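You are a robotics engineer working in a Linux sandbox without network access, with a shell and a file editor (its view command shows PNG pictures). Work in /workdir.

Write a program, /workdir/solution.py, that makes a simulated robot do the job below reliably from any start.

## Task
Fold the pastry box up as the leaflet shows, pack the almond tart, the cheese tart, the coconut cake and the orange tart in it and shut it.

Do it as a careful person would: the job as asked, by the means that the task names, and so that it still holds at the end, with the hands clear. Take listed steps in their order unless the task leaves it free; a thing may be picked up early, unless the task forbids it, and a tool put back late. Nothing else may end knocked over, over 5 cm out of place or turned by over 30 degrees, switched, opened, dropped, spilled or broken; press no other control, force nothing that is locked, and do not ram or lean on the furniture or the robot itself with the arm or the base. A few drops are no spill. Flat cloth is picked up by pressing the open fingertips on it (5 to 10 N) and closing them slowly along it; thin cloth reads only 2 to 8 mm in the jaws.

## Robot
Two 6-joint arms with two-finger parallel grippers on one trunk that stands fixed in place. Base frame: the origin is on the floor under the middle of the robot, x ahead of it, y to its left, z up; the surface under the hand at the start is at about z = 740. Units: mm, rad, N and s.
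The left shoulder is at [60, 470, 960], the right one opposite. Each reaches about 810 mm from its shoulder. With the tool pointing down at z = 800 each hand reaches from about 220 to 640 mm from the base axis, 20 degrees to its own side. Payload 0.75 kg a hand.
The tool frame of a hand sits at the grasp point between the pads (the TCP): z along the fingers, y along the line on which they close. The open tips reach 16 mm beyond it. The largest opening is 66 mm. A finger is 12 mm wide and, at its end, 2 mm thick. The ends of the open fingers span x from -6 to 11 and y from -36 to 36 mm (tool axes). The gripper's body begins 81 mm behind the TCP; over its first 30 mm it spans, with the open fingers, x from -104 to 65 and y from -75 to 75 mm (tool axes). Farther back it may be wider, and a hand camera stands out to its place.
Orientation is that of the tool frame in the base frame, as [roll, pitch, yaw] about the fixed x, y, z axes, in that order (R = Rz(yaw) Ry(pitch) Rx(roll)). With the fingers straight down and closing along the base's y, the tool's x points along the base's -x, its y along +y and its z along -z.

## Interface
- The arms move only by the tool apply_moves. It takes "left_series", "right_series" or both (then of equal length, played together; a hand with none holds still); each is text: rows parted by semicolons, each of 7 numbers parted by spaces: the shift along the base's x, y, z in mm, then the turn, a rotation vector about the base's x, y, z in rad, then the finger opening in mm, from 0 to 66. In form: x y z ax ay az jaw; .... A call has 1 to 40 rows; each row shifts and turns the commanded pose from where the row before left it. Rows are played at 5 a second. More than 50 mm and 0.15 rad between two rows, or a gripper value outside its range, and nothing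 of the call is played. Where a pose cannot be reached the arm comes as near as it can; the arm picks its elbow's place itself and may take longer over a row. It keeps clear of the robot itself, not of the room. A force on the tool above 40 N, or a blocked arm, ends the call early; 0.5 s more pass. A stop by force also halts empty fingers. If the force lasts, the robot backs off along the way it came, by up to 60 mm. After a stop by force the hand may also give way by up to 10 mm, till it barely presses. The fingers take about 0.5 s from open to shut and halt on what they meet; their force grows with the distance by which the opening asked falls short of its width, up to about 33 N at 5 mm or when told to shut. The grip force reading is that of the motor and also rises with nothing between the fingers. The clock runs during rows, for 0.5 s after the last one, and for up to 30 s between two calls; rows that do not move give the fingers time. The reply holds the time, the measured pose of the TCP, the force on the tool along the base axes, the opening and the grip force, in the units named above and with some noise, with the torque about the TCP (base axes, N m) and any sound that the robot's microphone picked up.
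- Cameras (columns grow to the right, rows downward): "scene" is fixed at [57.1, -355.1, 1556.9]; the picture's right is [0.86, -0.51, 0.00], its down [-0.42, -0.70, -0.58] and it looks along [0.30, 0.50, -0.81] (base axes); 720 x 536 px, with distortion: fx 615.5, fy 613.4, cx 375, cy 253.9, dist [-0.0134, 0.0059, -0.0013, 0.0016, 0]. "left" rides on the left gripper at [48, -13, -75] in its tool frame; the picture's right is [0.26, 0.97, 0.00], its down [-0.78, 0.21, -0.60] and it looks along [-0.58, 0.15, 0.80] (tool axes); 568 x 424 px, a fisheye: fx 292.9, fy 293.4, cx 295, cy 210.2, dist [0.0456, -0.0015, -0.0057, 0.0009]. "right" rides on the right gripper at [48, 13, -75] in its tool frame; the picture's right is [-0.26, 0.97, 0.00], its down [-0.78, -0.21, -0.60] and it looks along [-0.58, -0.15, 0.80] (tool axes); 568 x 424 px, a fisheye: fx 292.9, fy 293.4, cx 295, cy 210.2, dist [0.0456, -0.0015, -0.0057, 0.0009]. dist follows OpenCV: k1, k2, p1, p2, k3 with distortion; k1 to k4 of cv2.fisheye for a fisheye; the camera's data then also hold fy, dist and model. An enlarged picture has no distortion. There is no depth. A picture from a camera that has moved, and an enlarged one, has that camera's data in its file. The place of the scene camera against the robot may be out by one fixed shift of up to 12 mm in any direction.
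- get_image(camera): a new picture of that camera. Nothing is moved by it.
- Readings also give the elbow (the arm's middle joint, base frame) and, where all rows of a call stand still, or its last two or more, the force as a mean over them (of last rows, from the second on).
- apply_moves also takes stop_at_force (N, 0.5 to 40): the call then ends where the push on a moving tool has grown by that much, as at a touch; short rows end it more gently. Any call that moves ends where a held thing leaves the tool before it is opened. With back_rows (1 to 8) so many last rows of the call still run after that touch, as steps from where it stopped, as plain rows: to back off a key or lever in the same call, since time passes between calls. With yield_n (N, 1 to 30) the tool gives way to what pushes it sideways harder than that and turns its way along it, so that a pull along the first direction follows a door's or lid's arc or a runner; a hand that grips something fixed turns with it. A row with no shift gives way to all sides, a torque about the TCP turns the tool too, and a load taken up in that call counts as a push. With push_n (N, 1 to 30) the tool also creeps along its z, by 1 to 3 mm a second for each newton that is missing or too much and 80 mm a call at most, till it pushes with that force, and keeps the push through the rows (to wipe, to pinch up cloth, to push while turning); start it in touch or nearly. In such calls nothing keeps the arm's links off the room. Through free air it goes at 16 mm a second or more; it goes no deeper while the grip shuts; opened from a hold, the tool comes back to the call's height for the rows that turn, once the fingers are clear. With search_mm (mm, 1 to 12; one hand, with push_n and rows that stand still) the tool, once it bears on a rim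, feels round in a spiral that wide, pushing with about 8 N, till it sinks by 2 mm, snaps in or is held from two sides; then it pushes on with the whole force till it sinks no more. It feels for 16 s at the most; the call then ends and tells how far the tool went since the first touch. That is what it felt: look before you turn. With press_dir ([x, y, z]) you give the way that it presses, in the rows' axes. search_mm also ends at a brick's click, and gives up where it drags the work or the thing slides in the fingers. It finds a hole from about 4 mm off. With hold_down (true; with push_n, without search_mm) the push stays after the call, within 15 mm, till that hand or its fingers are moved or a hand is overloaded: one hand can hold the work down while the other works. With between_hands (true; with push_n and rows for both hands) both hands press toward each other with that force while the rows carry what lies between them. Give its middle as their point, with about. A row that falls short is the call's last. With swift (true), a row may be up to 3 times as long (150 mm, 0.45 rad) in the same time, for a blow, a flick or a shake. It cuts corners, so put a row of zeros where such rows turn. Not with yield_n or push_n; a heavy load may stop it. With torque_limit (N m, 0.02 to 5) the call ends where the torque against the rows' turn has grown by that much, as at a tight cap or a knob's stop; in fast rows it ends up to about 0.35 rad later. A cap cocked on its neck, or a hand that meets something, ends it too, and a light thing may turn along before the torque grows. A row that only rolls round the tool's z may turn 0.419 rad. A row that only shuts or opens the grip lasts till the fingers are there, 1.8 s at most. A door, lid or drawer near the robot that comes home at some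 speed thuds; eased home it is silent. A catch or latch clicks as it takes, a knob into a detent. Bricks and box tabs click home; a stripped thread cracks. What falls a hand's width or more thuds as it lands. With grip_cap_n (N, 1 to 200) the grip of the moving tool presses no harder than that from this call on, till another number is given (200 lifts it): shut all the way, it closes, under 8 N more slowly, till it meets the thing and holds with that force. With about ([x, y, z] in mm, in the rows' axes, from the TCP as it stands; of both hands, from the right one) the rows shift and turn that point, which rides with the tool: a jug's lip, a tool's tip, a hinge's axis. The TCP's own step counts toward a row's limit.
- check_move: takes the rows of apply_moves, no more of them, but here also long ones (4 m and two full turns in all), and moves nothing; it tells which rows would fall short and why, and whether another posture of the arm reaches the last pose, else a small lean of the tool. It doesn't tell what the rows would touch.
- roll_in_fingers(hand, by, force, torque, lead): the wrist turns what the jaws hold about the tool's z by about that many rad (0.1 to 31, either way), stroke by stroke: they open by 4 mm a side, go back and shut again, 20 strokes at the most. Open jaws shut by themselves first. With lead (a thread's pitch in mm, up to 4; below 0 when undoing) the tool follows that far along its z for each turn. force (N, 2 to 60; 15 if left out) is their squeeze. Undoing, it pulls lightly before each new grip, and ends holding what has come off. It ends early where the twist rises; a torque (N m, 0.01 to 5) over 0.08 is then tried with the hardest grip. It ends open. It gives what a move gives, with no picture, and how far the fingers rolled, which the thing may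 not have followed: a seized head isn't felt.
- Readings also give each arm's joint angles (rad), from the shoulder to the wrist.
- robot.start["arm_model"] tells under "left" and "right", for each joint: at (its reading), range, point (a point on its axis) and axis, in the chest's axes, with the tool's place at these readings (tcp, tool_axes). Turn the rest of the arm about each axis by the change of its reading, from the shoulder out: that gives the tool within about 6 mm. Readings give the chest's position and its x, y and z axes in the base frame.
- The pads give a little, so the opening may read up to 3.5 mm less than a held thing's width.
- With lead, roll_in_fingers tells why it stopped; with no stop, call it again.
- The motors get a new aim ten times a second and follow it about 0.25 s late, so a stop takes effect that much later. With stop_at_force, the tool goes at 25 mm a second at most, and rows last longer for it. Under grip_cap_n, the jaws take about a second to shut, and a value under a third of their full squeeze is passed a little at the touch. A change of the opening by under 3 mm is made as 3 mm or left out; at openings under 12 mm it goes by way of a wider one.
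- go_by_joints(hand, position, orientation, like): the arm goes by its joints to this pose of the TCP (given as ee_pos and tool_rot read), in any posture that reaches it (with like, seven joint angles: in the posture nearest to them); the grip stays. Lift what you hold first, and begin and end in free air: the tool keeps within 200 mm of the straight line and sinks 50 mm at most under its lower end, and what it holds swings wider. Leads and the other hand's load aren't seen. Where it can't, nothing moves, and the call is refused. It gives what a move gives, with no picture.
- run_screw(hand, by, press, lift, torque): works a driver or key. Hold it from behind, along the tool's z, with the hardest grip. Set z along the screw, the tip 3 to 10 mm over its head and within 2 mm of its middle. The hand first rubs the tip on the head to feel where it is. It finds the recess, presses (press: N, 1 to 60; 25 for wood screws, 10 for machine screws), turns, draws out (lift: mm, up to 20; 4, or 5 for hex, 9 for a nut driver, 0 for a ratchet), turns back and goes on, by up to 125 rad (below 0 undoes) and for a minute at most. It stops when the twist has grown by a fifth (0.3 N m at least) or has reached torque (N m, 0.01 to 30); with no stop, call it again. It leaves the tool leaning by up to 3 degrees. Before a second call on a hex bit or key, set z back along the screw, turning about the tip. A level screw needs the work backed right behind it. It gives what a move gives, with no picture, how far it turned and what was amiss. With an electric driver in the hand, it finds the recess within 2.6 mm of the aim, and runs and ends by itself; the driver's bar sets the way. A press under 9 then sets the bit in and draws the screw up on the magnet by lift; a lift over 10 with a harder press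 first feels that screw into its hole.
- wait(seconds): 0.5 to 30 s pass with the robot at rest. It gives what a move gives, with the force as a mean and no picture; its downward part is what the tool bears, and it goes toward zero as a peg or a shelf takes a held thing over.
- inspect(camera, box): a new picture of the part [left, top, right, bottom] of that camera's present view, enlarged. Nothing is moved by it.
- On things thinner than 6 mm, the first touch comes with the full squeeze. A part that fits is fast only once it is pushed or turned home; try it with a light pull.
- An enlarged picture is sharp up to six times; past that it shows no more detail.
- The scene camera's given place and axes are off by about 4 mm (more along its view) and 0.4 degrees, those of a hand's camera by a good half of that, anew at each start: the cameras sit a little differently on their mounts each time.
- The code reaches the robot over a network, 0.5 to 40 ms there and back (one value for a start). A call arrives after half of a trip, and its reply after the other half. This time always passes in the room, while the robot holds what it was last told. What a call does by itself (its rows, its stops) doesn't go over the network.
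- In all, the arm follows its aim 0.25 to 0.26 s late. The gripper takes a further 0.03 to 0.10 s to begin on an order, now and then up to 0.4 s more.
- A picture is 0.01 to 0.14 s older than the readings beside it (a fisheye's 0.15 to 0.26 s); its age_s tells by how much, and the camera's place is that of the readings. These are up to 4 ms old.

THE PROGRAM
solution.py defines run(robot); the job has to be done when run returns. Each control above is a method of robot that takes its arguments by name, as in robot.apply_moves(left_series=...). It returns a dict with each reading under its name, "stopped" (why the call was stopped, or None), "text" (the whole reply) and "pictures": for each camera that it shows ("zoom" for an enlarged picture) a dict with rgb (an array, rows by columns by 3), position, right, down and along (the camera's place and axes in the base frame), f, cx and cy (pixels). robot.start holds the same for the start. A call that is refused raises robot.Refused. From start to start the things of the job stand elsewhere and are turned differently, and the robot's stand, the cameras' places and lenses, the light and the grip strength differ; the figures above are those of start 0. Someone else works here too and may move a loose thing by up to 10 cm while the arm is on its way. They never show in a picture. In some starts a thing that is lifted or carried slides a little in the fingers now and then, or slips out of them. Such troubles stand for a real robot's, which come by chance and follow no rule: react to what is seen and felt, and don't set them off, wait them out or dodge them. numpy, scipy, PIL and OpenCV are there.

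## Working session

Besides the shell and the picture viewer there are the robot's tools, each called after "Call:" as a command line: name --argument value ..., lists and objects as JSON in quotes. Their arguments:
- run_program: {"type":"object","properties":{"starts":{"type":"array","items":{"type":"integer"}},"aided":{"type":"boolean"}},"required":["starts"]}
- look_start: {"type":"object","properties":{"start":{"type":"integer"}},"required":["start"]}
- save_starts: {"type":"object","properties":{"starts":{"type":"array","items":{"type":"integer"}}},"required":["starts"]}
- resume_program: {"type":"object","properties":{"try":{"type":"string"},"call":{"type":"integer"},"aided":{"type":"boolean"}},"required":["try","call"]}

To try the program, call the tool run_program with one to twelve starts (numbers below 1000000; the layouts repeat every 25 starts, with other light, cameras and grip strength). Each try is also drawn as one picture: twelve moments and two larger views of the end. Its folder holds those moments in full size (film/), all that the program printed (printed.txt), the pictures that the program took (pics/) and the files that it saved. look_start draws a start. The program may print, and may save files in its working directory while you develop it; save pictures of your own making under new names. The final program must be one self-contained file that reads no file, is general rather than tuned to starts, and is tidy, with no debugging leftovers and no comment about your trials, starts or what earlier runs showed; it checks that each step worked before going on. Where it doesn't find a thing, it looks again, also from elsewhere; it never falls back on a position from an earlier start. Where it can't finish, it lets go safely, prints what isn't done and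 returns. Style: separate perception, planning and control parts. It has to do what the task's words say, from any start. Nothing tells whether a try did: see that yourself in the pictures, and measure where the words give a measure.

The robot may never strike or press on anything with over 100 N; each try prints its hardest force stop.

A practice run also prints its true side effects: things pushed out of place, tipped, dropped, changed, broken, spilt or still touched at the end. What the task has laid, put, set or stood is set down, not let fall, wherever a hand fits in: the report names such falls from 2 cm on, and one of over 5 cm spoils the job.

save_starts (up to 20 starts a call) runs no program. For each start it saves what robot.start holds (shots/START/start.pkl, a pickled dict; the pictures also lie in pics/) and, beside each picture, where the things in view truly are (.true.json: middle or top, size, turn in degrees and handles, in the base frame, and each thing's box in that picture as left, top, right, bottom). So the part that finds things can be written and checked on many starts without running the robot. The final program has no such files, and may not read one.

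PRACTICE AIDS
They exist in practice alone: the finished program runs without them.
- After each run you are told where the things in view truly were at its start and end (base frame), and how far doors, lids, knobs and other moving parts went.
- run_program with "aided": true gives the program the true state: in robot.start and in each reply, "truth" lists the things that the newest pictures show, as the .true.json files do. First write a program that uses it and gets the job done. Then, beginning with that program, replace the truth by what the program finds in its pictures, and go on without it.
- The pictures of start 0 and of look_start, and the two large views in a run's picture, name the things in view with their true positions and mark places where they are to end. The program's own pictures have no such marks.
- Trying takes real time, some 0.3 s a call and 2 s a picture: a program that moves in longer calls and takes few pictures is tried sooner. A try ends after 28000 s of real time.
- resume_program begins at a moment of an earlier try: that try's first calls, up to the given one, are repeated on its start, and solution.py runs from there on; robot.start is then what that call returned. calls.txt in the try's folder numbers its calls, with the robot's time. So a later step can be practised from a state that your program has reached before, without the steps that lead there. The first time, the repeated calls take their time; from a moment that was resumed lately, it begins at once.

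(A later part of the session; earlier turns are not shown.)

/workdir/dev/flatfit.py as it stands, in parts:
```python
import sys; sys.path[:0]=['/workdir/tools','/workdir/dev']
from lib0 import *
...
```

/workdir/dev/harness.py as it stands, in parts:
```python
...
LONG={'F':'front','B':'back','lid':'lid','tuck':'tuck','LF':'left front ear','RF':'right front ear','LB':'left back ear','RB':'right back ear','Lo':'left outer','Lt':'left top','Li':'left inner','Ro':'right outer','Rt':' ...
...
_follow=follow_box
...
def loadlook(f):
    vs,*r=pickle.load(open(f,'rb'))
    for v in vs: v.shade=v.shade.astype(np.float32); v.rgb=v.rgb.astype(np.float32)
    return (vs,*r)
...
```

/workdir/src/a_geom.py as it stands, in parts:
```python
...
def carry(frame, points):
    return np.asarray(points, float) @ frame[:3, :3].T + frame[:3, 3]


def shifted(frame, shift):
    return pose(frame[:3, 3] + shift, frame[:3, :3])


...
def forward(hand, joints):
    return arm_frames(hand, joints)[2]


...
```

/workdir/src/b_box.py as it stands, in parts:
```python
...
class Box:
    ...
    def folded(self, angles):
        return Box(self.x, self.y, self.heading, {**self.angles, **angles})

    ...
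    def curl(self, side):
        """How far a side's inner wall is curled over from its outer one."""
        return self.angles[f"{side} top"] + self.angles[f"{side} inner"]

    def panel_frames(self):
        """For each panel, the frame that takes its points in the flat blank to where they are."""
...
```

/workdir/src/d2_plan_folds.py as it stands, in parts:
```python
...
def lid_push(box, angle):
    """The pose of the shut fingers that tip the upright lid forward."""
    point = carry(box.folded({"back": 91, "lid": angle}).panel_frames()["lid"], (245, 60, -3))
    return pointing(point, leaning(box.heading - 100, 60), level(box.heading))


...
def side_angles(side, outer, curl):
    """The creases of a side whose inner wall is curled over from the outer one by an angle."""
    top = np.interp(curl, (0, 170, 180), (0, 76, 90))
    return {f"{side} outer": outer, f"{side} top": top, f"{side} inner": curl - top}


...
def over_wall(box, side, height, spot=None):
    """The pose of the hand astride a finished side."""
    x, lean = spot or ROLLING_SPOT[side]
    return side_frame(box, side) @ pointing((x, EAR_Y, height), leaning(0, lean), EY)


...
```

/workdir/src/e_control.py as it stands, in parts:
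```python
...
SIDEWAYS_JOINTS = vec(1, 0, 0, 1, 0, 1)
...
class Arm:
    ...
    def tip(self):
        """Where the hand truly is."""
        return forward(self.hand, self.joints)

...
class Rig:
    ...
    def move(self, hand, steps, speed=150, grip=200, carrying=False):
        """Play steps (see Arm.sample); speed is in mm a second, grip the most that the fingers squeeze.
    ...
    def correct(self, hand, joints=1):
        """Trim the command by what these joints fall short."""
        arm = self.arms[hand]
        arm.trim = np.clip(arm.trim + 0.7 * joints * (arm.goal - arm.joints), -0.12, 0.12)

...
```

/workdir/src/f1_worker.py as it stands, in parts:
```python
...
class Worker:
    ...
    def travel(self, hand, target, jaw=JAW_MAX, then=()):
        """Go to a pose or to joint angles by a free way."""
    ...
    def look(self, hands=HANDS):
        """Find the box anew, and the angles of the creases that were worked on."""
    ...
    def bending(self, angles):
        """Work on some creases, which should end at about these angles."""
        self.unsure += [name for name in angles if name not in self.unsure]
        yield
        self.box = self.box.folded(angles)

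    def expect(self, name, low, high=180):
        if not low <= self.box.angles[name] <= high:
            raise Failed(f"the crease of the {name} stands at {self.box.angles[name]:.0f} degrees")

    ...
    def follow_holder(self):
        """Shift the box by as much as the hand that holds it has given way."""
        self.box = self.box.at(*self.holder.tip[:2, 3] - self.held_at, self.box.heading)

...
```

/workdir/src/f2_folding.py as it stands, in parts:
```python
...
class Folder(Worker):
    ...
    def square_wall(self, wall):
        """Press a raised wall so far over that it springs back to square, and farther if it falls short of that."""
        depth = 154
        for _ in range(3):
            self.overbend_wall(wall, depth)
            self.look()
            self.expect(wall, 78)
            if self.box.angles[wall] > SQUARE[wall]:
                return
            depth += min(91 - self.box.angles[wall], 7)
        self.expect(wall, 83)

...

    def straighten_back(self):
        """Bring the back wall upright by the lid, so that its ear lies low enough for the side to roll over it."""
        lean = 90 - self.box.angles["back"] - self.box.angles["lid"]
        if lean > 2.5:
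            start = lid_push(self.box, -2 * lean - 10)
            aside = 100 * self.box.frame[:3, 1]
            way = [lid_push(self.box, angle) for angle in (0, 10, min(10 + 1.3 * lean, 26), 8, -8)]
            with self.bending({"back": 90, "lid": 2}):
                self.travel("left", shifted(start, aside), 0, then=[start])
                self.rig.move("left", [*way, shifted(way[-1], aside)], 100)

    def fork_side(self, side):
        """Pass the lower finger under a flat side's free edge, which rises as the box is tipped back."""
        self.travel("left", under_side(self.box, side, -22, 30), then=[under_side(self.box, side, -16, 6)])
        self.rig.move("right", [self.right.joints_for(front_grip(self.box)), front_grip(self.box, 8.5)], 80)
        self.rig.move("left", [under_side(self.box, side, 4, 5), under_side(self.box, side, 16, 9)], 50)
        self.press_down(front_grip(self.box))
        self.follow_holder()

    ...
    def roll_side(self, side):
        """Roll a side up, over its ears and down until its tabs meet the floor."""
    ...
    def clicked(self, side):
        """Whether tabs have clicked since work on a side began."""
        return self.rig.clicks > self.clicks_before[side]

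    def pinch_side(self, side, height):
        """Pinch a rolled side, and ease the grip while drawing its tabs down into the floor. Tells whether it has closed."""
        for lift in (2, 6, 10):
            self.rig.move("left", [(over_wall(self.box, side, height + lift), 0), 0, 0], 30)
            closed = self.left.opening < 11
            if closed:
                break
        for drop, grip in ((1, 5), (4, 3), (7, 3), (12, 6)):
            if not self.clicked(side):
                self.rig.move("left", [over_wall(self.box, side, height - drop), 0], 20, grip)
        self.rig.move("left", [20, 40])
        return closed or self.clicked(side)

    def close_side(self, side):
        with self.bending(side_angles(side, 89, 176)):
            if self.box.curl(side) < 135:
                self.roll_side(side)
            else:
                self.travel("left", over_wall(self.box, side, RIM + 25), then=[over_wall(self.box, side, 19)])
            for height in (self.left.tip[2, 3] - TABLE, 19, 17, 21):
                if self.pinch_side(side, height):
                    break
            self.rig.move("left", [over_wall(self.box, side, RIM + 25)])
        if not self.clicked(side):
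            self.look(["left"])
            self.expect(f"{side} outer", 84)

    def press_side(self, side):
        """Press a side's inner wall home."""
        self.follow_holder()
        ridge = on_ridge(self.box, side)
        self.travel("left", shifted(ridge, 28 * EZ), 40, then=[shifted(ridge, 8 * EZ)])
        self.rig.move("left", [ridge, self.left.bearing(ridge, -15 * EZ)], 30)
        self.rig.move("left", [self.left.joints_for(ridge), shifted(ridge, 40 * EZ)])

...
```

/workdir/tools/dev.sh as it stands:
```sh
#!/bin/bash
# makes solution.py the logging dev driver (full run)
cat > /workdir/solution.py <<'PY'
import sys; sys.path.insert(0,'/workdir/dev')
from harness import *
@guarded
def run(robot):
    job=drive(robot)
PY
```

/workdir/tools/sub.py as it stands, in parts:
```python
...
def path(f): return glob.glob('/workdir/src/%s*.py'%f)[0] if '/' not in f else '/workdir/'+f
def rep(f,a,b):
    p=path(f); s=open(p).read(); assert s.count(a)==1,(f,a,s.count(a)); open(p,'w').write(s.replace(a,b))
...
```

```bash
cd /workdir && cat src/c2_find_box.py; cat dev/lookbench2.py; ls runs/090_start115 runs/090_start152
```

```text
# ---------------------------------------------------------------------------
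# Perception: the box, and the calibration that its flat blank gives
# ---------------------------------------------------------------------------

# Where each kind of crease can come to rest, in degrees.
CREASE_RANGE = {"front": (0, 99), "back": (0, 99), "ear": (-33, 111), "outer": (0, 90), "top": (0, 84), "inner": (0, 105),
                "lid": (-36, 93), "tuck": (0, 111), "wing": (-6, 111)}


def likely_places(views, box, shift, swing, count=4, step=7.0, panels=NAMES):
    """The places within a shift (mm) and a swing (degrees) of the box's where the pictures most look like it."""
    shifts = np.arange(-shift, shift + 1, step)
    grid = np.stack(np.meshgrid(shifts, shifts, [0], indexing="ij"), -1)
    swings = np.arange(-swing, swing + 1, 2.5)
    scores = np.zeros((len(swings), len(shifts), len(shifts)))
    middle = box.frame[:3, 3]
    for view in views:
        points, tangents = edges_in_sight(view, box, panels).placed(box)
        some = slice(None, None, 1 + len(points) // 110)
        for score, angle in zip(scores, swings):
            motion = hinge(middle, EZ, angle)
            score += view.support(carry(motion, points[some]) + grid, tangents[some] @ motion[:3, :3].T,
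                                  0.6 * step * view.scale(middle))[0].mean(2)
    peaks = np.argwhere(scores == ndimage.maximum_filter(scores, 5))
    peaks = peaks[np.argsort(-scores[tuple(peaks.T)])[:count]]
    return [box.at(box.x + shifts[i], box.y + shifts[j], box.heading + swings[k]) for k, i, j in peaks]


def stands_still(view, box):
    """Whether a view shows the box about where it was, rather than elsewhere."""
    return likely_places([view], box, 105, 0, 1, 5.0)[0].near(box.place, 0.6)


def fit_view(view, box, shift, swing):
    """Place a view by the flat blank alone. Tells whether it shows the blank."""
    given, middle = view.frame, pose(box.frame[:3, 3])
    spread, best = vec(30, 30, 20, 0.07, 0.07, 0.1), (0, given)
    for place in likely_places([view], box, shift, swing, step=10.0):
        start, values = box.frame @ inverse(place.frame) @ given, np.zeros(6)

        def misses(values):
            view.frame = middle @ nudge(values) @ inverse(middle) @ start
            return match.misses(box)

        view.frame = start
        for reach in (16, 12, 8, 5, 3, 2.5):
            match = Match(view, box, reach)
            values = solve(misses, values, 0, spread, reach / 4, rounds=3)
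            hits = np.sum(np.abs(misses(values)) < 1)
        if hits > max(best[0], 110, 0.5 * len(match.expected)):
            best = hits, view.frame
        if hits > max(200, 0.65 * len(match.expected)):
            break
    hits, view.frame = best
    return hits > 0


def fit_mount(views):
    """How far a hand's camera sits from its given place, by the outline of the open fingertips in its pictures."""
    points, tangents = [], []
    for s in (-1, 1):
        for depth in np.arange(2, 24, 1.5):
            points += [(6.5 + 0.22 * depth, s * (35.1 + 0.39 * depth), -0.4 - depth),
                       (-3.1 - 0.21 * depth, s * 33, -0.4 - depth), (0.26 * depth - 1.6, s * 33, -0.4)]
            tangents += [(-0.22 * s, -0.39, s), (-0.21 * s, 0, -s), (-s, 0, 0)]
    points, tangents = np.array(points), np.array(tangents)
    light = np.percentile([view.rgb.mean(2) for view in views], 70, axis=0).astype(np.float32)
    given = np.mean([inverse(forward(view.camera, view.joints)) @ view.read for view in views], 0)
    view, shift = copy.copy(views[0]), np.zeros(3)

    def pixels(shift, points=points):
        view.frame = given @ pose(shift)
        return view.project(points)

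    for reach in (22, 16, 10, 6, 4, 3):
        across = unit(pixels(shift, points + 0.1 * tangents) - pixels(shift))[:, ::-1] * (1, -1)
        line = pixels(shift)[:, None] + across[:, None] * np.arange(-reach, reach, 0.1)[:, None]
        profile = cv2.remap(light, np.float32(line), None, cv2.INTER_LINEAR)
        found = line[np.arange(len(line)), ndimage.gaussian_filter1d(profile, 6, axis=1, order=1).argmin(1)]
        shift = solve(lambda shift: ((pixels(shift) - found) * across).sum(1), shift, 0, np.full(3, 3.0), reach / 3)
    return shift


class Calibration:
    """How the joints differ from their motors' readings, and the hands' cameras from their given places."""

    SPREAD = np.concatenate([rad([1.2, 1.2, 1.2, 3, 1.5, 3])] * 2 + [vec(0.4, 0.4, 0.4, *rad([0.25] * 3))] * 2)

    def __init__(self, values):
        rows = np.reshape(values, (4, 6))
        self.offsets, self.mounts = dict(zip(HANDS, rows)), dict(zip(HANDS, rows[2:]))

    def place(self, view):
        true = forward(view.camera, view.joints + self.offsets[view.camera])
        view.frame = true @ inverse(forward(view.camera, view.joints)) @ view.read @ nudge(self.mounts[view.camera])
        return view


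def calibrate(views, box):
    """The calibration and the blank's place that agree with views placed by the blank, and how well each agrees."""
    seen = [inverse(view.frame) @ box.frame for view in views]
    corners = vec((0, 150, 0), (0, -150, 0), (200, 0, 0), (-100, 0, 0))
    mounts = [(*fit_mount([view for view in views if view.camera == hand]), 0, 0, 0) for hand in HANDS]

    def apply(values):
        calibration = Calibration(values[4:])
        for view in views:
            calibration.place(view)
        return box.at(*values[:3])

    def corner_misses(values):
        goal = carry(apply(values).frame, corners)
        return np.ravel([carry(view.frame @ local, corners) - goal for view, local in zip(views, seen)])

    def edge_misses(values):
        blank, bloom = apply(values), values[3]
        return np.concatenate([match.misses(blank) for match in matches]) + bloom

    values = prior = np.concatenate([(box.x, box.y, box.heading), np.zeros(13), *mounts])
    spread = np.concatenate([(50, 50, 20, 0.3), Calibration.SPREAD])
    for tolerance in (20, 8, 3):
        values = solve(corner_misses, values, prior, spread * tolerance, tolerance)
    for reach in (5, 3, 2.5):
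        matches = [Match(view, apply(values), reach) for view in views]
        values = solve(edge_misses, values, prior, spread / 2, 1.0, rounds=3)
    blank = apply(values)
    return Calibration(values[4:]), blank, np.array([agreement([match], blank) for match in matches])


def agreement(matches, box):
    """The share of the box's edges in sight that the pictures bear out."""
    hits = sum(np.sum(np.abs(match.misses(box)) < 1.5) for match in matches)
    return hits / max(sum(len(match.expected) for match in matches), 100)


def likeness(view, box):
    """How much a view looks like the box. Edges that fall together in the picture count only once."""
    points, tangents = edges_in_sight(view, box).placed(box)
    support, shown = view.support(points, tangents, 2)
    pixels = view.project(points)
    pairs = KDTree(pixels).query_pairs(9, output_type="ndarray")
    nearness = np.exp(-np.sum((pixels[pairs[:, 0]] - pixels[pairs[:, 1]]) ** 2, 1) / 30)
    return np.sum((support - 0.15 * shown) / (1 + np.bincount(pairs.ravel(), nearness.repeat(2), len(pixels))))


def likely_angles(views, box, creases):
    """The box with these creases at the angles where the pictures most look like it."""
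    def score(trial):
        surprise = sum(min(abs(trial.angles[name] - box.angles[name]), 30) for name in creases)
        return sum(likeness(view, trial) for view in views) - 0.025 * surprise

    def swept(best, order):
        for name in order:
            low, high = CREASE_RANGE[name.split()[-1]]
            best = max((best.folded({name: angle}) for angle in np.arange(low, high + 1, 3.0)), key=score)
        return best

    curled = [box.folded(side_angles(side, outer, curl)) for side in SIGN if f"{side} outer" in creases
              for outer in range(0, 91, 5) for curl in range(0, 181, 9)]
    start = max([box, *curled], key=score)
    return max((swept(start, order) for order in {tuple(creases), tuple(creases[::-1])}), key=score)


def refine(views, box, reaches, creases=(), panels=NAMES):
    """The box with its place, its raised walls and these creases fitted to the edges nearby, and how well it agrees."""
    bent = [name for name in NAMES if name in creases or name in END and box.angles[name]]
    values = prior = vec(box.x, box.y, box.heading, *(box.angles[name] for name in bent))
    spread = vec(20, 20, 10, *[4] * len(bent))

    def built(values):
        return box.at(*values[:3]).folded(dict(zip(bent, values[3:])))

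    def misses(values):
        trial = built(values)
        return np.concatenate([match.misses(trial) for match in matches])

    for reach in reaches:
        matches = [Match(view, built(values), reach, panels) for view in views]
        values = solve(misses, values, prior, spread, reach / 3, rounds=2)
    return built(values), agreement(matches, built(values))


def follow_box(views, box, creases):
    """The box as the views show it now, with these creases sought anew, and how well it agrees."""
    creases = [name for name in NAMES if name in creases and not box.fast(name)]
    sure = [name for name in NAMES if not hangs_on(name, creases)]

    def fitted(trial, panels):
        trial = likely_angles(views, refine(views, trial, (9, 6, 4), panels=panels)[0], creases)
        return refine(views, trial, (6, 4, 3, 3), creases)

    fits = []
    for *search, panels in ((20, 7.5, 1, 5.0, NAMES), (25, 7.5, 2, 5.0, sure), (126, 35, 3, 7.0, NAMES), (126, 35, 2, 7.0, sure)):
        fits += [fitted(place, panels) for place in likely_places(views, box, *search, panels)]
        best = max(fits, key=lambda fit: sum(likeness(view, fit[0]) for view in views))
        if best[1] > 0.76:
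            break
    return best
"""re-run follow_box on saved looks exactly as they were asked; report misfits against the truth"""
from harness import *
import harness as H
from multiprocessing import Pool
def one(f):
    vs,box,unsure,b0,T=loadlook(f)
    tr={n:T[k]['now'] for k,n in LONG.items() if k in T}
    box=Box(box.x,box.y,box.heading,box.angles)
    unsure=list(unsure)+[n for n,v in tr.items() if abs(v-box.angles[n])>20 and n not in unsure and n!='tuck']
    for s in SIGN:
        if s+' outer' in unsure: unsure+=[s+' top',s+' inner']
    t=time.time(); b,a=H._follow(vs,box,unsure); t=time.time()-t
    P=T['pastry box']; p=vec(*P['centre'][:2],P['yaw']+90); d=vec(*b.place)-p; d[2]=deg(wrap(rad(d[2]))); d0=vec(b0.x,b0.y)-p[:2]
    bad={n:'%.0f(%.0f)'%(b.angles[n],v) for n,v in tr.items() if (n in unsure or n in END) and abs(b.angles[n]-v)>6 and n.split()[-1] not in('top','inner')}
    return f[14:-4],a,d,d0,bad,t
if __name__=='__main__':
    fs=sorted(sum([glob.glob('/workdir/runs/%s*/look_*.pkl'%g) for g in sys.argv[1].split(',')],[]))
    R=Pool(2).map(one,fs)
    for f,a,d,d0,bad,t in R:
        if bad or a<.7 or np.abs(d[:2]).max()>9 or abs(d[2])>2.5 or np.abs(d0).max()>9: print(f,'%.2f'%a,d,'old',d0,bad or '','%.0fs'%t)
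    A=np.array([r[1] for r in R]); print(len(R),'t %.1f'%np.mean([r[5] for r in R]),'agreement pct',np.percentile(A*100,[1,5,10,25,50]))
runs/090_start115:
calls.txt
ck_1.pkl
ck_2.pkl
ck_3.pkl
ck_4.pkl
ck_5.pkl
ck_6.pkl
ck_7.pkl
ck_8.pkl
film
film.png
lag.pkl
look_063.pkl
look_079.pkl
look_101.pkl
look_130.pkl
look_143.pkl
look_158.pkl
look_179.pkl
look_206.pkl
look_233.pkl
look_284.pkl
look_296.pkl
look_313.pkl
look_330.pkl
look_347.pkl
look_366.pkl
pics
printed.txt
solution.py

runs/090_start152:
calls.txt
ck_1.pkl
ck_2.pkl
ck_3.pkl
ck_4.pkl
ck_5.pkl
ck_6.pkl
ck_7.pkl
ck_8.pkl
film
film.png
lag.pkl
look_063.pkl
look_079.pkl
look_103.pkl
look_130.pkl
look_163.pkl
look_176.pkl
look_191.pkl
look_212.pkl
look_237.pkl
look_264.pkl
look_312.pkl
look_325.pkl
look_352.pkl
look_364.pkl
look_381.pkl
look_398.pkl
look_415.pkl
pics
printed.txt
solution.py
```

```bash
cd /workdir && cat > dev/sprung.py <<'EOF'
from harness import *
import harness as H
for f in sys.argv[1:]:
    vs,box,unsure,b0,T=loadlook('/workdir/runs/'+f)
    tr={n:T[k]['now'] for k,n in LONG.items() if k in T}
    P=T['pastry box']; p=vec(*P['centre'][:2],P['yaw']+90)
    print(f,unsure,np.round(box.place,1),'true',np.round(p,1),{k:round(v) for k,v in tr.items() if abs(v)>3})
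    box=Box(box.x,box.y,box.heading,box.angles)
    side=['left outer','left top','left inner']
    sprung=box.folded({'left outer':51,'left top':52,'left inner':64,'left front ear':88,'left back ear':88})
    for tag,bx,un in (('as is',box,unsure),('side only',box,side),('sprung',sprung,unsure),('sprung side only',sprung,side)):
        t=time.time(); b,a=H._follow(vs,bx,list(un))
        print('  ',tag,'%.2f'%a,np.round(vec(*b.place)-p,1),{k:round(v) for k,v in b.angles.items() if abs(v-tr.get(k,0))>5},'%.0fs'%(time.time()-t))
EOF
tools/py dev/sprung.py 090_start115/look_233.pkl 090_start115/look_284.pkl 090_start115/look_296.pkl 090_start152/look_312.pkl 090_start152/look_325.pkl
```

```text
090_start115/look_233.pkl ['left back ear', 'left front ear'] [363.9 263.3  -8.2] true [358. 267.  -7.] {'front': 90, 'back': 82, 'left front ear': 89, 'right front ear': -19, 'left back ear': 88, 'right back ear': -17}
   as is 0.87 [ 6.8 -3.4 -1.3] {} 1s
   side only 0.88 [ 6.7 -3.4 -1.1] {} 3s
   sprung 0.74 [ 6.4 -1.7 -1. ] {'left back ear': 67, 'left front ear': 0, 'left outer': 51, 'left top': 52, 'left inner': 64} 9s
   sprung side only 0.88 [ 6.7 -3.4 -1.1] {} 3s
090_start115/look_284.pkl ['left outer', 'left top', 'left inner', 'left back ear', 'left front ear', 'back', 'lid'] [364.8 253.9  -8.3] true [351. 258.  -6.] {'front': 89, 'back': 86, 'left front ear': 89, 'right front ear': -9, 'left back ear': 88, 'right back ear': -14, 'left outer': 51, 'left top': 53, 'left inner': 64}
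   as is 0.70 [  6.5 -13.4  -0.9] {'back': 80, 'left back ear': 105, 'left front ear': 13, 'left outer': 39, 'left top': 46, 'left inner': 70, 'right front ear': -16} 35s
   side only 0.76 [ 7.3 -2.6 -0.9] {'left top': 47, 'right front ear': -16} 21s
   sprung 0.78 [ 7.5 -3.1 -0.9] {'left front ear': 82, 'right front ear': -16} 4s
   sprung side only 0.76 [ 7.4 -2.7 -1. ] {'left top': 47, 'right front ear': -16} 3s
090_start115/look_296.pkl ['left outer', 'left top', 'left inner', 'left back ear', 'left front ear', 'back', 'lid'] [357.5 244.5  -6.9] true [351. 259.  -6.] {'front': 88, 'back': 86, 'left front ear': 89, 'right front ear': -15, 'left back ear': 88, 'right back ear': -14, 'left outer': 51, 'left top': 53, 'left inner': 64}
   as is 0.78 [  5.4 -12.7  -0.7] {'left back ear': 109, 'left front ear': 15, 'left outer': 40} 5s
   side only 0.77 [  5.  -14.3  -0.8] {'back': 80, 'left back ear': 105, 'left front ear': 13, 'left outer': 38, 'left inner': 58} 3s
   sprung 0.83 [ 6.3 -4.5 -0.8] {'left front ear': 78, 'left top': 43} 5s
   sprung side only 0.79 [ 6.3 -4.  -1. ] {'left top': 44} 3s
090_start152/look_312.pkl ['left outer', 'left top', 'left inner', 'left back ear', 'left front ear', 'back', 'lid'] [369.8 252.7  -8.9] true [364. 252.  -7.] {'front': 88, 'back': 84, 'left front ear': 88, 'right front ear': -11, 'left back ear': 89, 'right back ear': -28, 'left outer': 52, 'left top': 41, 'left inner': 64, 'left wing': 9}
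   as is 0.73 [ 3.   2.5 -0.1] {'left front ear': 76, 'left wing': 0, 'left top': 49, 'left inner': 55, 'right back ear': -33, 'right front ear': -16} 41s
   side only 0.73 [ 3.1  3.6 -0. ] {'left wing': 0, 'left inner': 58, 'right back ear': -33, 'right front ear': -16} 28s
   sprung 0.73 [ 3.   2.5 -0. ] {'left front ear': 76, 'left wing': 0, 'left inner': 59, 'right back ear': -33, 'right front ear': -16} 38s
   sprung side only 0.77 [3.  3.5 0. ] {'left wing': 0, 'right back ear': -33, 'right front ear': -16} 3s
090_start152/look_325.pkl ['left outer', 'left top', 'left inner', 'left back ear', 'left front ear', 'back', 'lid'] [366.9 254.9  -7. ] true [365. 253.  -7.] {'front': 88, 'back': 83, 'left front ear': 88, 'right front ear': -15, 'left back ear': 89, 'right back ear': -28, 'left outer': 52, 'left top': 41, 'left inner': 64, 'left wing': 9}
   as is 0.77 [2.3 2.8 0.2] {'left front ear': 76, 'left wing': 0, 'right back ear': -33} 4s
   side only 0.77 [2.3 2.8 0.2] {'left front ear': 75, 'left wing': 0, 'right back ear': -33} 3s
   sprung 0.76 [2.3 2.9 0.2] {'left front ear': 76, 'left wing': 0, 'right back ear': -33} 5s
   sprung side only 0.71 [2.4 2.7 0.2] {'left wing': 0, 'left top': 48, 'left inner': 55, 'right back ear': -33} 21s
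```

```bash
cd /workdir && cat > /tmp/e1.py <<'EOF'
import sys; sys.path.insert(0,'/workdir/tools')
from sub import *
rep('f2','depth += min(91 - self.box.angles[wall], 7)','depth += min(0.7 * (91 - self.box.angles[wall]), 5)')
s=open('/workdir/src/f2_folding.py').read()
a=s.index('    def straighten_back(self):'); b=s.index('    def fork_side(self')
s=s[:a]+'''    def straighten_back(self):
        """Bring the back wall upright by the lid. Leaning back, it raises its ear under the side; forward, its wing is in the way."""
        self.follow_holder()
        start, *way = (lid_push(self.box, angle) for angle in (72, 84, 88.5, 80))
        aside = 100 * self.box.frame[:3, 1]
        with self.bending({"back": 88.5}):
            self.travel("left", shifted(start, aside), 0, then=[start])
            self.rig.move("left", way[:1], 60)
            self.rig.correct("left", SIDEWAYS_JOINTS)
            self.rig.move("left", way[1:2], 30)
            self.rig.move("left", [way[2], shifted(way[2], aside)], 100)

'''+s[b:]
a=s.index('    def pinch_side(self'); b=s.index('    def press_side(self')
s=s[:a]+'''    def pinch_side(self, side, height):
        """Pinch a rolled side, and ease the grip while drawing its tabs down into the floor."""
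        for lift in (2, 6, 10):
            self.rig.move("left", [(over_wall(self.box, side, height + lift), 0), 0, 0], 30)
            if self.left.opening < 11:
                break
        for drop, grip in ((1, 5), (4, 3), (7, 3), (12, 6)):
            if not self.clicked(side):
                self.rig.move("left", [over_wall(self.box, side, height - drop), 0], 20, grip)
        self.rig.move("left", [20, 40])

    def close_side(self, side):
        """Roll a side up and pinch it till its tabs click. Without them it springs half open again."""
        self.unsure = []
        with self.bending(side_angles(side, 51, 116)):
            if self.box.curl(side) < 135:
                self.roll_side(side)
            else:
                self.travel("left", over_wall(self.box, side, RIM + 25), then=[over_wall(self.box, side, 19)])
            self.pinch_side(side, self.left.tip[2, 3] - TABLE)
            for height in (19, 21, 17, 23):
                if not self.clicked(side):
                    self.rig.move("left", [over_wall(self.box, side, height)], 40)
                    self.pinch_side(side, height)
            self.rig.move("left", [over_wall(self.box, side, RIM + 25)])
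        if self.clicked(side):
            self.box = self.box.folded(side_angles(side, 89, 176))
        else:
            self.look(["left"])
            self.expect(f"{side} outer", 84)

'''+s[b:]
open('/workdir/src/f2_folding.py','w').write(s)
rep('d2','''    """The pose of the shut fingers that tip the upright lid forward."""
    point = carry(box.folded({"back": 91, "lid": angle}).panel_frames()["lid"], (245, 60, -3))''','''    """The pose of the shut fingers that bring the back wall up to an angle by its lid."""
    point = carry(box.folded({"back": angle}).panel_frames()["lid"], (245, 60, -3))''')
EOF
python3 /tmp/e1.py; cat src/e_control.py | sed -n 1,220p
```

```text
# ---------------------------------------------------------------------------
# Control: the two arms
# ---------------------------------------------------------------------------

SIDEWAYS_JOINTS = vec(1, 0, 0, 1, 0, 1)
OUT_OF_REACH = "out of reach"


class Stopped(Failed):
    """The robot ended a move early."""


class Arm:
    """One arm: its calibration, its last command and its last readings. Joint angles are the true ones."""

    def __init__(self, hand):
        self.hand = hand
        self.offsets = np.zeros(6)      # true joint angles less the motors' readings
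        self.direction = np.zeros(6)    # the way each joint moved last
        self.trim = np.zeros(6)         # added to the command to cancel what a load bends
        self.goal = self.command = self.read = self.tcp = self.force = None
        self.jaw = self.opening = JAW_MAX
        self.grip, self.command_known = 200, False

    def take(self, reply):
        name = self.hand + "_"
        self.tcp = pose(reply[name + "ee_pos"], Rotation.from_euler("xyz", reply[name + "tool_rot"]).as_matrix())
        self.read = np.delete(reply[name + "joint angles"], 2)
        self.force, self.opening = np.array(reply[name + "contact_force"]), reply[name + "opening"]

    def calibrate(self, offsets):
        self.goal, self.offsets = self.goal + offsets - self.offsets, offsets

    @property
    def joints(self):
        return self.read + self.offsets

    @property
    def tip(self):
        """Where the hand truly is."""
        return forward(self.hand, self.joints)

    @property
    def aim(self):
        """Where the hand was last sent."""
        return forward(self.hand, self.goal)

    @property
    def shortfall(self):
        return apart(self.aim, self.tip)[0]

    def joints_for(self, tip, like=None):
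        joints = backward(self.hand, tip, like)
        if not within_range(joints - self.offsets, 0.02):
            raise Unreachable(f"a joint of the {self.hand} arm ends before {np.round(deg(joints))}")
        return joints

    def bearing(self, tip, force):
        """The joint angles that make the hand push with a force on something that it meets at a pose."""
        joints = self.joints_for(tip, self.goal)
        return joints + joint_give(self.hand, joints, np.asarray(force, float))

    def sample(self, steps, speed):
        """Joint angles and openings, five a second, for a list of steps.

        A step is a pose (reached in a straight line), joint angles (reached by the joints),
        an opening, or a pair of one of the first two and an opening.
        """
        q, jaw, out = self.goal, self.jaw, []
        reach, swing = speed / 5, min(0.125, speed / 700)
        for step in steps:
            if np.isscalar(step):
                out += [(q, float(step))] * (1 + int(abs(step - jaw) / 25))
                jaw = float(step)
                continue
            target, new_jaw = step if isinstance(step, tuple) else (step, jaw)
            if target.ndim == 1:
                marks = [forward(self.hand, joints) for joints in np.linspace(q, target, 7)]
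                length = 6 * np.max([apart(a, b) / (reach, swing) for a, b in zip(marks, marks[1:])])
                path = np.linspace(q, target, 2 + int(max(length, np.abs(target - q).max() / 0.2)))[1:]
            else:
                here, path = forward(self.hand, q), [q]
                for share in np.linspace(0, 1, 2 + int(max(apart(here, target) / (reach, swing))))[1:]:
                    last, new = path[-1], self.joints_for(blend(here, target, share), path[-1])
                    path += list(np.linspace(last, new, 2 + int(np.abs(new - last).max() / 0.2))[1:])
                path = path[1:]
            out += [(p, jaw + (new_jaw - jaw) * (k + 1) / len(path)) for k, p in enumerate(path)]
            q, jaw = path[-1], new_jaw
        return out

    def rows(self, samples):
        """The rows that lead through these samples, with the joints' lag made up for."""
        out = []
        for q, jaw in samples:
            self.direction = np.clip(self.direction + (q - self.goal) / rad(0.08), -1, 1)
            motors = q - self.offsets + self.trim - joint_lag(self.hand, q, self.direction)
            command = forward(self.hand, motors) @ inverse(TCP_TO_TIP)
            share = 1 / max(1, *apart(self.command, command) / (49.5, 0.148))
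            shift = command[:3, 3] - self.command[:3, 3]
            spin = turn_of(command[:3, :3] @ self.command[:3, :3].T)
            out.append(" ".join(f"{v:.5f}" for v in (*shift * share, *spin * share, np.clip(jaw, 0, JAW_MAX))))
            self.goal, self.command, self.jaw = q, blend(self.command, command, share), jaw
        return ";".join(out)


class Rig:
    """The robot's calls in terms of true hand poses."""

    def __init__(self, robot):
        self.robot = robot
        self.arms = {hand: Arm(hand) for hand in HANDS}
        self.clicks = 0
        self.take(robot.start)

    def take(self, reply):
        for arm in self.arms.values():
            arm.take(reply)
        self.time = reply["time"]
        self.clicks += reply["text"].count("click")
        return reply

    def call(self, control, **arguments):
        try:
            return self.take(control(**arguments))
        except self.robot.Refused as refusal:
            raise Stopped(f"a move was refused: {refusal}") from None

    def wait(self, seconds):
        self.call(self.robot.wait, seconds=seconds)

    def picture(self, camera):
        self.wait(0.5)
        joints = self.arms[camera].read if camera in HANDS else None
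        return View(self.robot.get_image(camera=camera)["pictures"][camera], camera, joints)

    def reset(self, hand, joints):
        """Go by the joints to a pose given outright, so that the command is known exactly."""
        arm = self.arms[hand]
        motors = joints - arm.offsets
        tcp = forward(hand, motors) @ inverse(TCP_TO_TIP)
        self.call(self.robot.go_by_joints, hand=hand, position=tcp[:3, 3].tolist(), like=np.insert(motors, 2, 0).tolist(),
                  orientation=Rotation.from_matrix(tcp[:3, :3]).as_euler("xyz").tolist())
        arm.goal, arm.command, arm.trim, arm.command_known = joints, tcp, np.zeros(6), True

    def play(self, arm, samples, grip):
        """One call's worth of samples. Tells why it ended early, if it did."""
        before = arm.goal, arm.command, arm.jaw
        try:
            reply = self.call(self.robot.apply_moves, grip_cap_n=grip, **{arm.hand + "_series": arm.rows(samples)})
        except Stopped:
            arm.goal, arm.command, arm.jaw = before
            raise
        arm.grip = grip
        if reply["stopped"]:
            for each in self.arms.values():
                each.command, each.command_known = each.tcp, False
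            sag = 0.45 * joint_lag(arm.hand, arm.goal, 0)
            arm.command = forward(arm.hand, arm.read - sag) @ inverse(TCP_TO_TIP)
        elif OUT_OF_REACH in reply["text"]:
            arm.command, arm.command_known = arm.tcp, False
            return OUT_OF_REACH
        return reply["stopped"]

    def move(self, hand, steps, speed=150, grip=200, carrying=False):
        """Play steps (see Arm.sample); speed is in mm a second, grip the most that the fingers squeeze.

        Card that springs off a finger ends a call as a lost load does; unless carrying, the move then goes on.
        """
        arm, other = self.arms[hand], self.arms[OTHER[hand]]
        samples, restarts = arm.sample(steps, speed), 0
        while samples:
            stopped = self.play(arm, samples[:40], grip)
            if not stopped:
                samples = samples[40:]
                continue
            sprung = re.search(r"row (\d+).*held thing left", stopped)
            if carrying or not sprung or restarts > 3:
                arm.goal, arm.trim = arm.joints, np.zeros(6)
                raise (Unreachable if stopped == OUT_OF_REACH else Stopped)(f"a move ended early ({stopped})")
            self.play(other, [(other.goal, other.jaw)], other.grip)
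            samples, restarts = samples[int(sprung[1]) - 1:], restarts + 1

    def correct(self, hand, joints=1):
        """Trim the command by what these joints fall short."""
        arm = self.arms[hand]
        arm.trim = np.clip(arm.trim + 0.7 * joints * (arm.goal - arm.joints), -0.12, 0.12)

    def settle(self, hand, grip=200, within=1.0):
        """Trim the command until the free hand is where it was sent."""
        arm = self.arms[hand]
        for at_rest in (False, True, True, True):
            if arm.shortfall < within:
                return
            if at_rest:
                short = arm.goal - arm.joints
                arm.direction = np.clip(arm.direction + np.clip(short / rad(0.4), -1, 1), -1, 1)
                self.correct(hand)
            self.move(hand, [arm.goal], grip=grip)
```

```bash
cd /workdir && cat > /tmp/e2.py <<'EOF'
import sys; sys.path.insert(0,'/workdir/tools')
from sub import *
s=open('/workdir/src/f2_folding.py').read()
a=s.index('    def straighten_back(self):'); b=s.index('    def fork_side(self')
s=s[:a]+'''    def straighten_back(self):
        """Bring the back wall upright by the lid, so that neither its ear nor the lid's wing is in a side's way."""
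        self.follow_holder()
        start, upright, clear = (lid_push(self.box, angle) for angle in (72, 88.5, 80))
        aside = 100 * self.box.frame[:3, 1]
        with self.bending({"back": 88.5}):
            self.travel("left", shifted(start, aside), 0, then=[start])
            self.rig.move("left", [upright], 50)
            self.rig.move("left", [clear, shifted(clear, aside)], 100)

'''+s[b:]
open('/workdir/src/f2_folding.py','w').write(s)
EOF
python3 /tmp/e2.py; tools/py dev/dry.py 99 2 2>&1 | tail -5; tools/dev.sh; cat solution.py
```

```text
   fold_front_ear l [36 31 99  0 50 81]  ARMS 6
   fold_front_ear l [ 33  28 105   0  47  17]  ARMS 5
   held_down r [ 57  59  53  21  30 -31]  ARMS 8
   held_down r [ 57  52  51  17  39 -25]  ARMS 9
t 892.2
import sys; sys.path.insert(0,'/workdir/dev')
from harness import *
@guarded
def run(robot):
    job=drive(robot)
```

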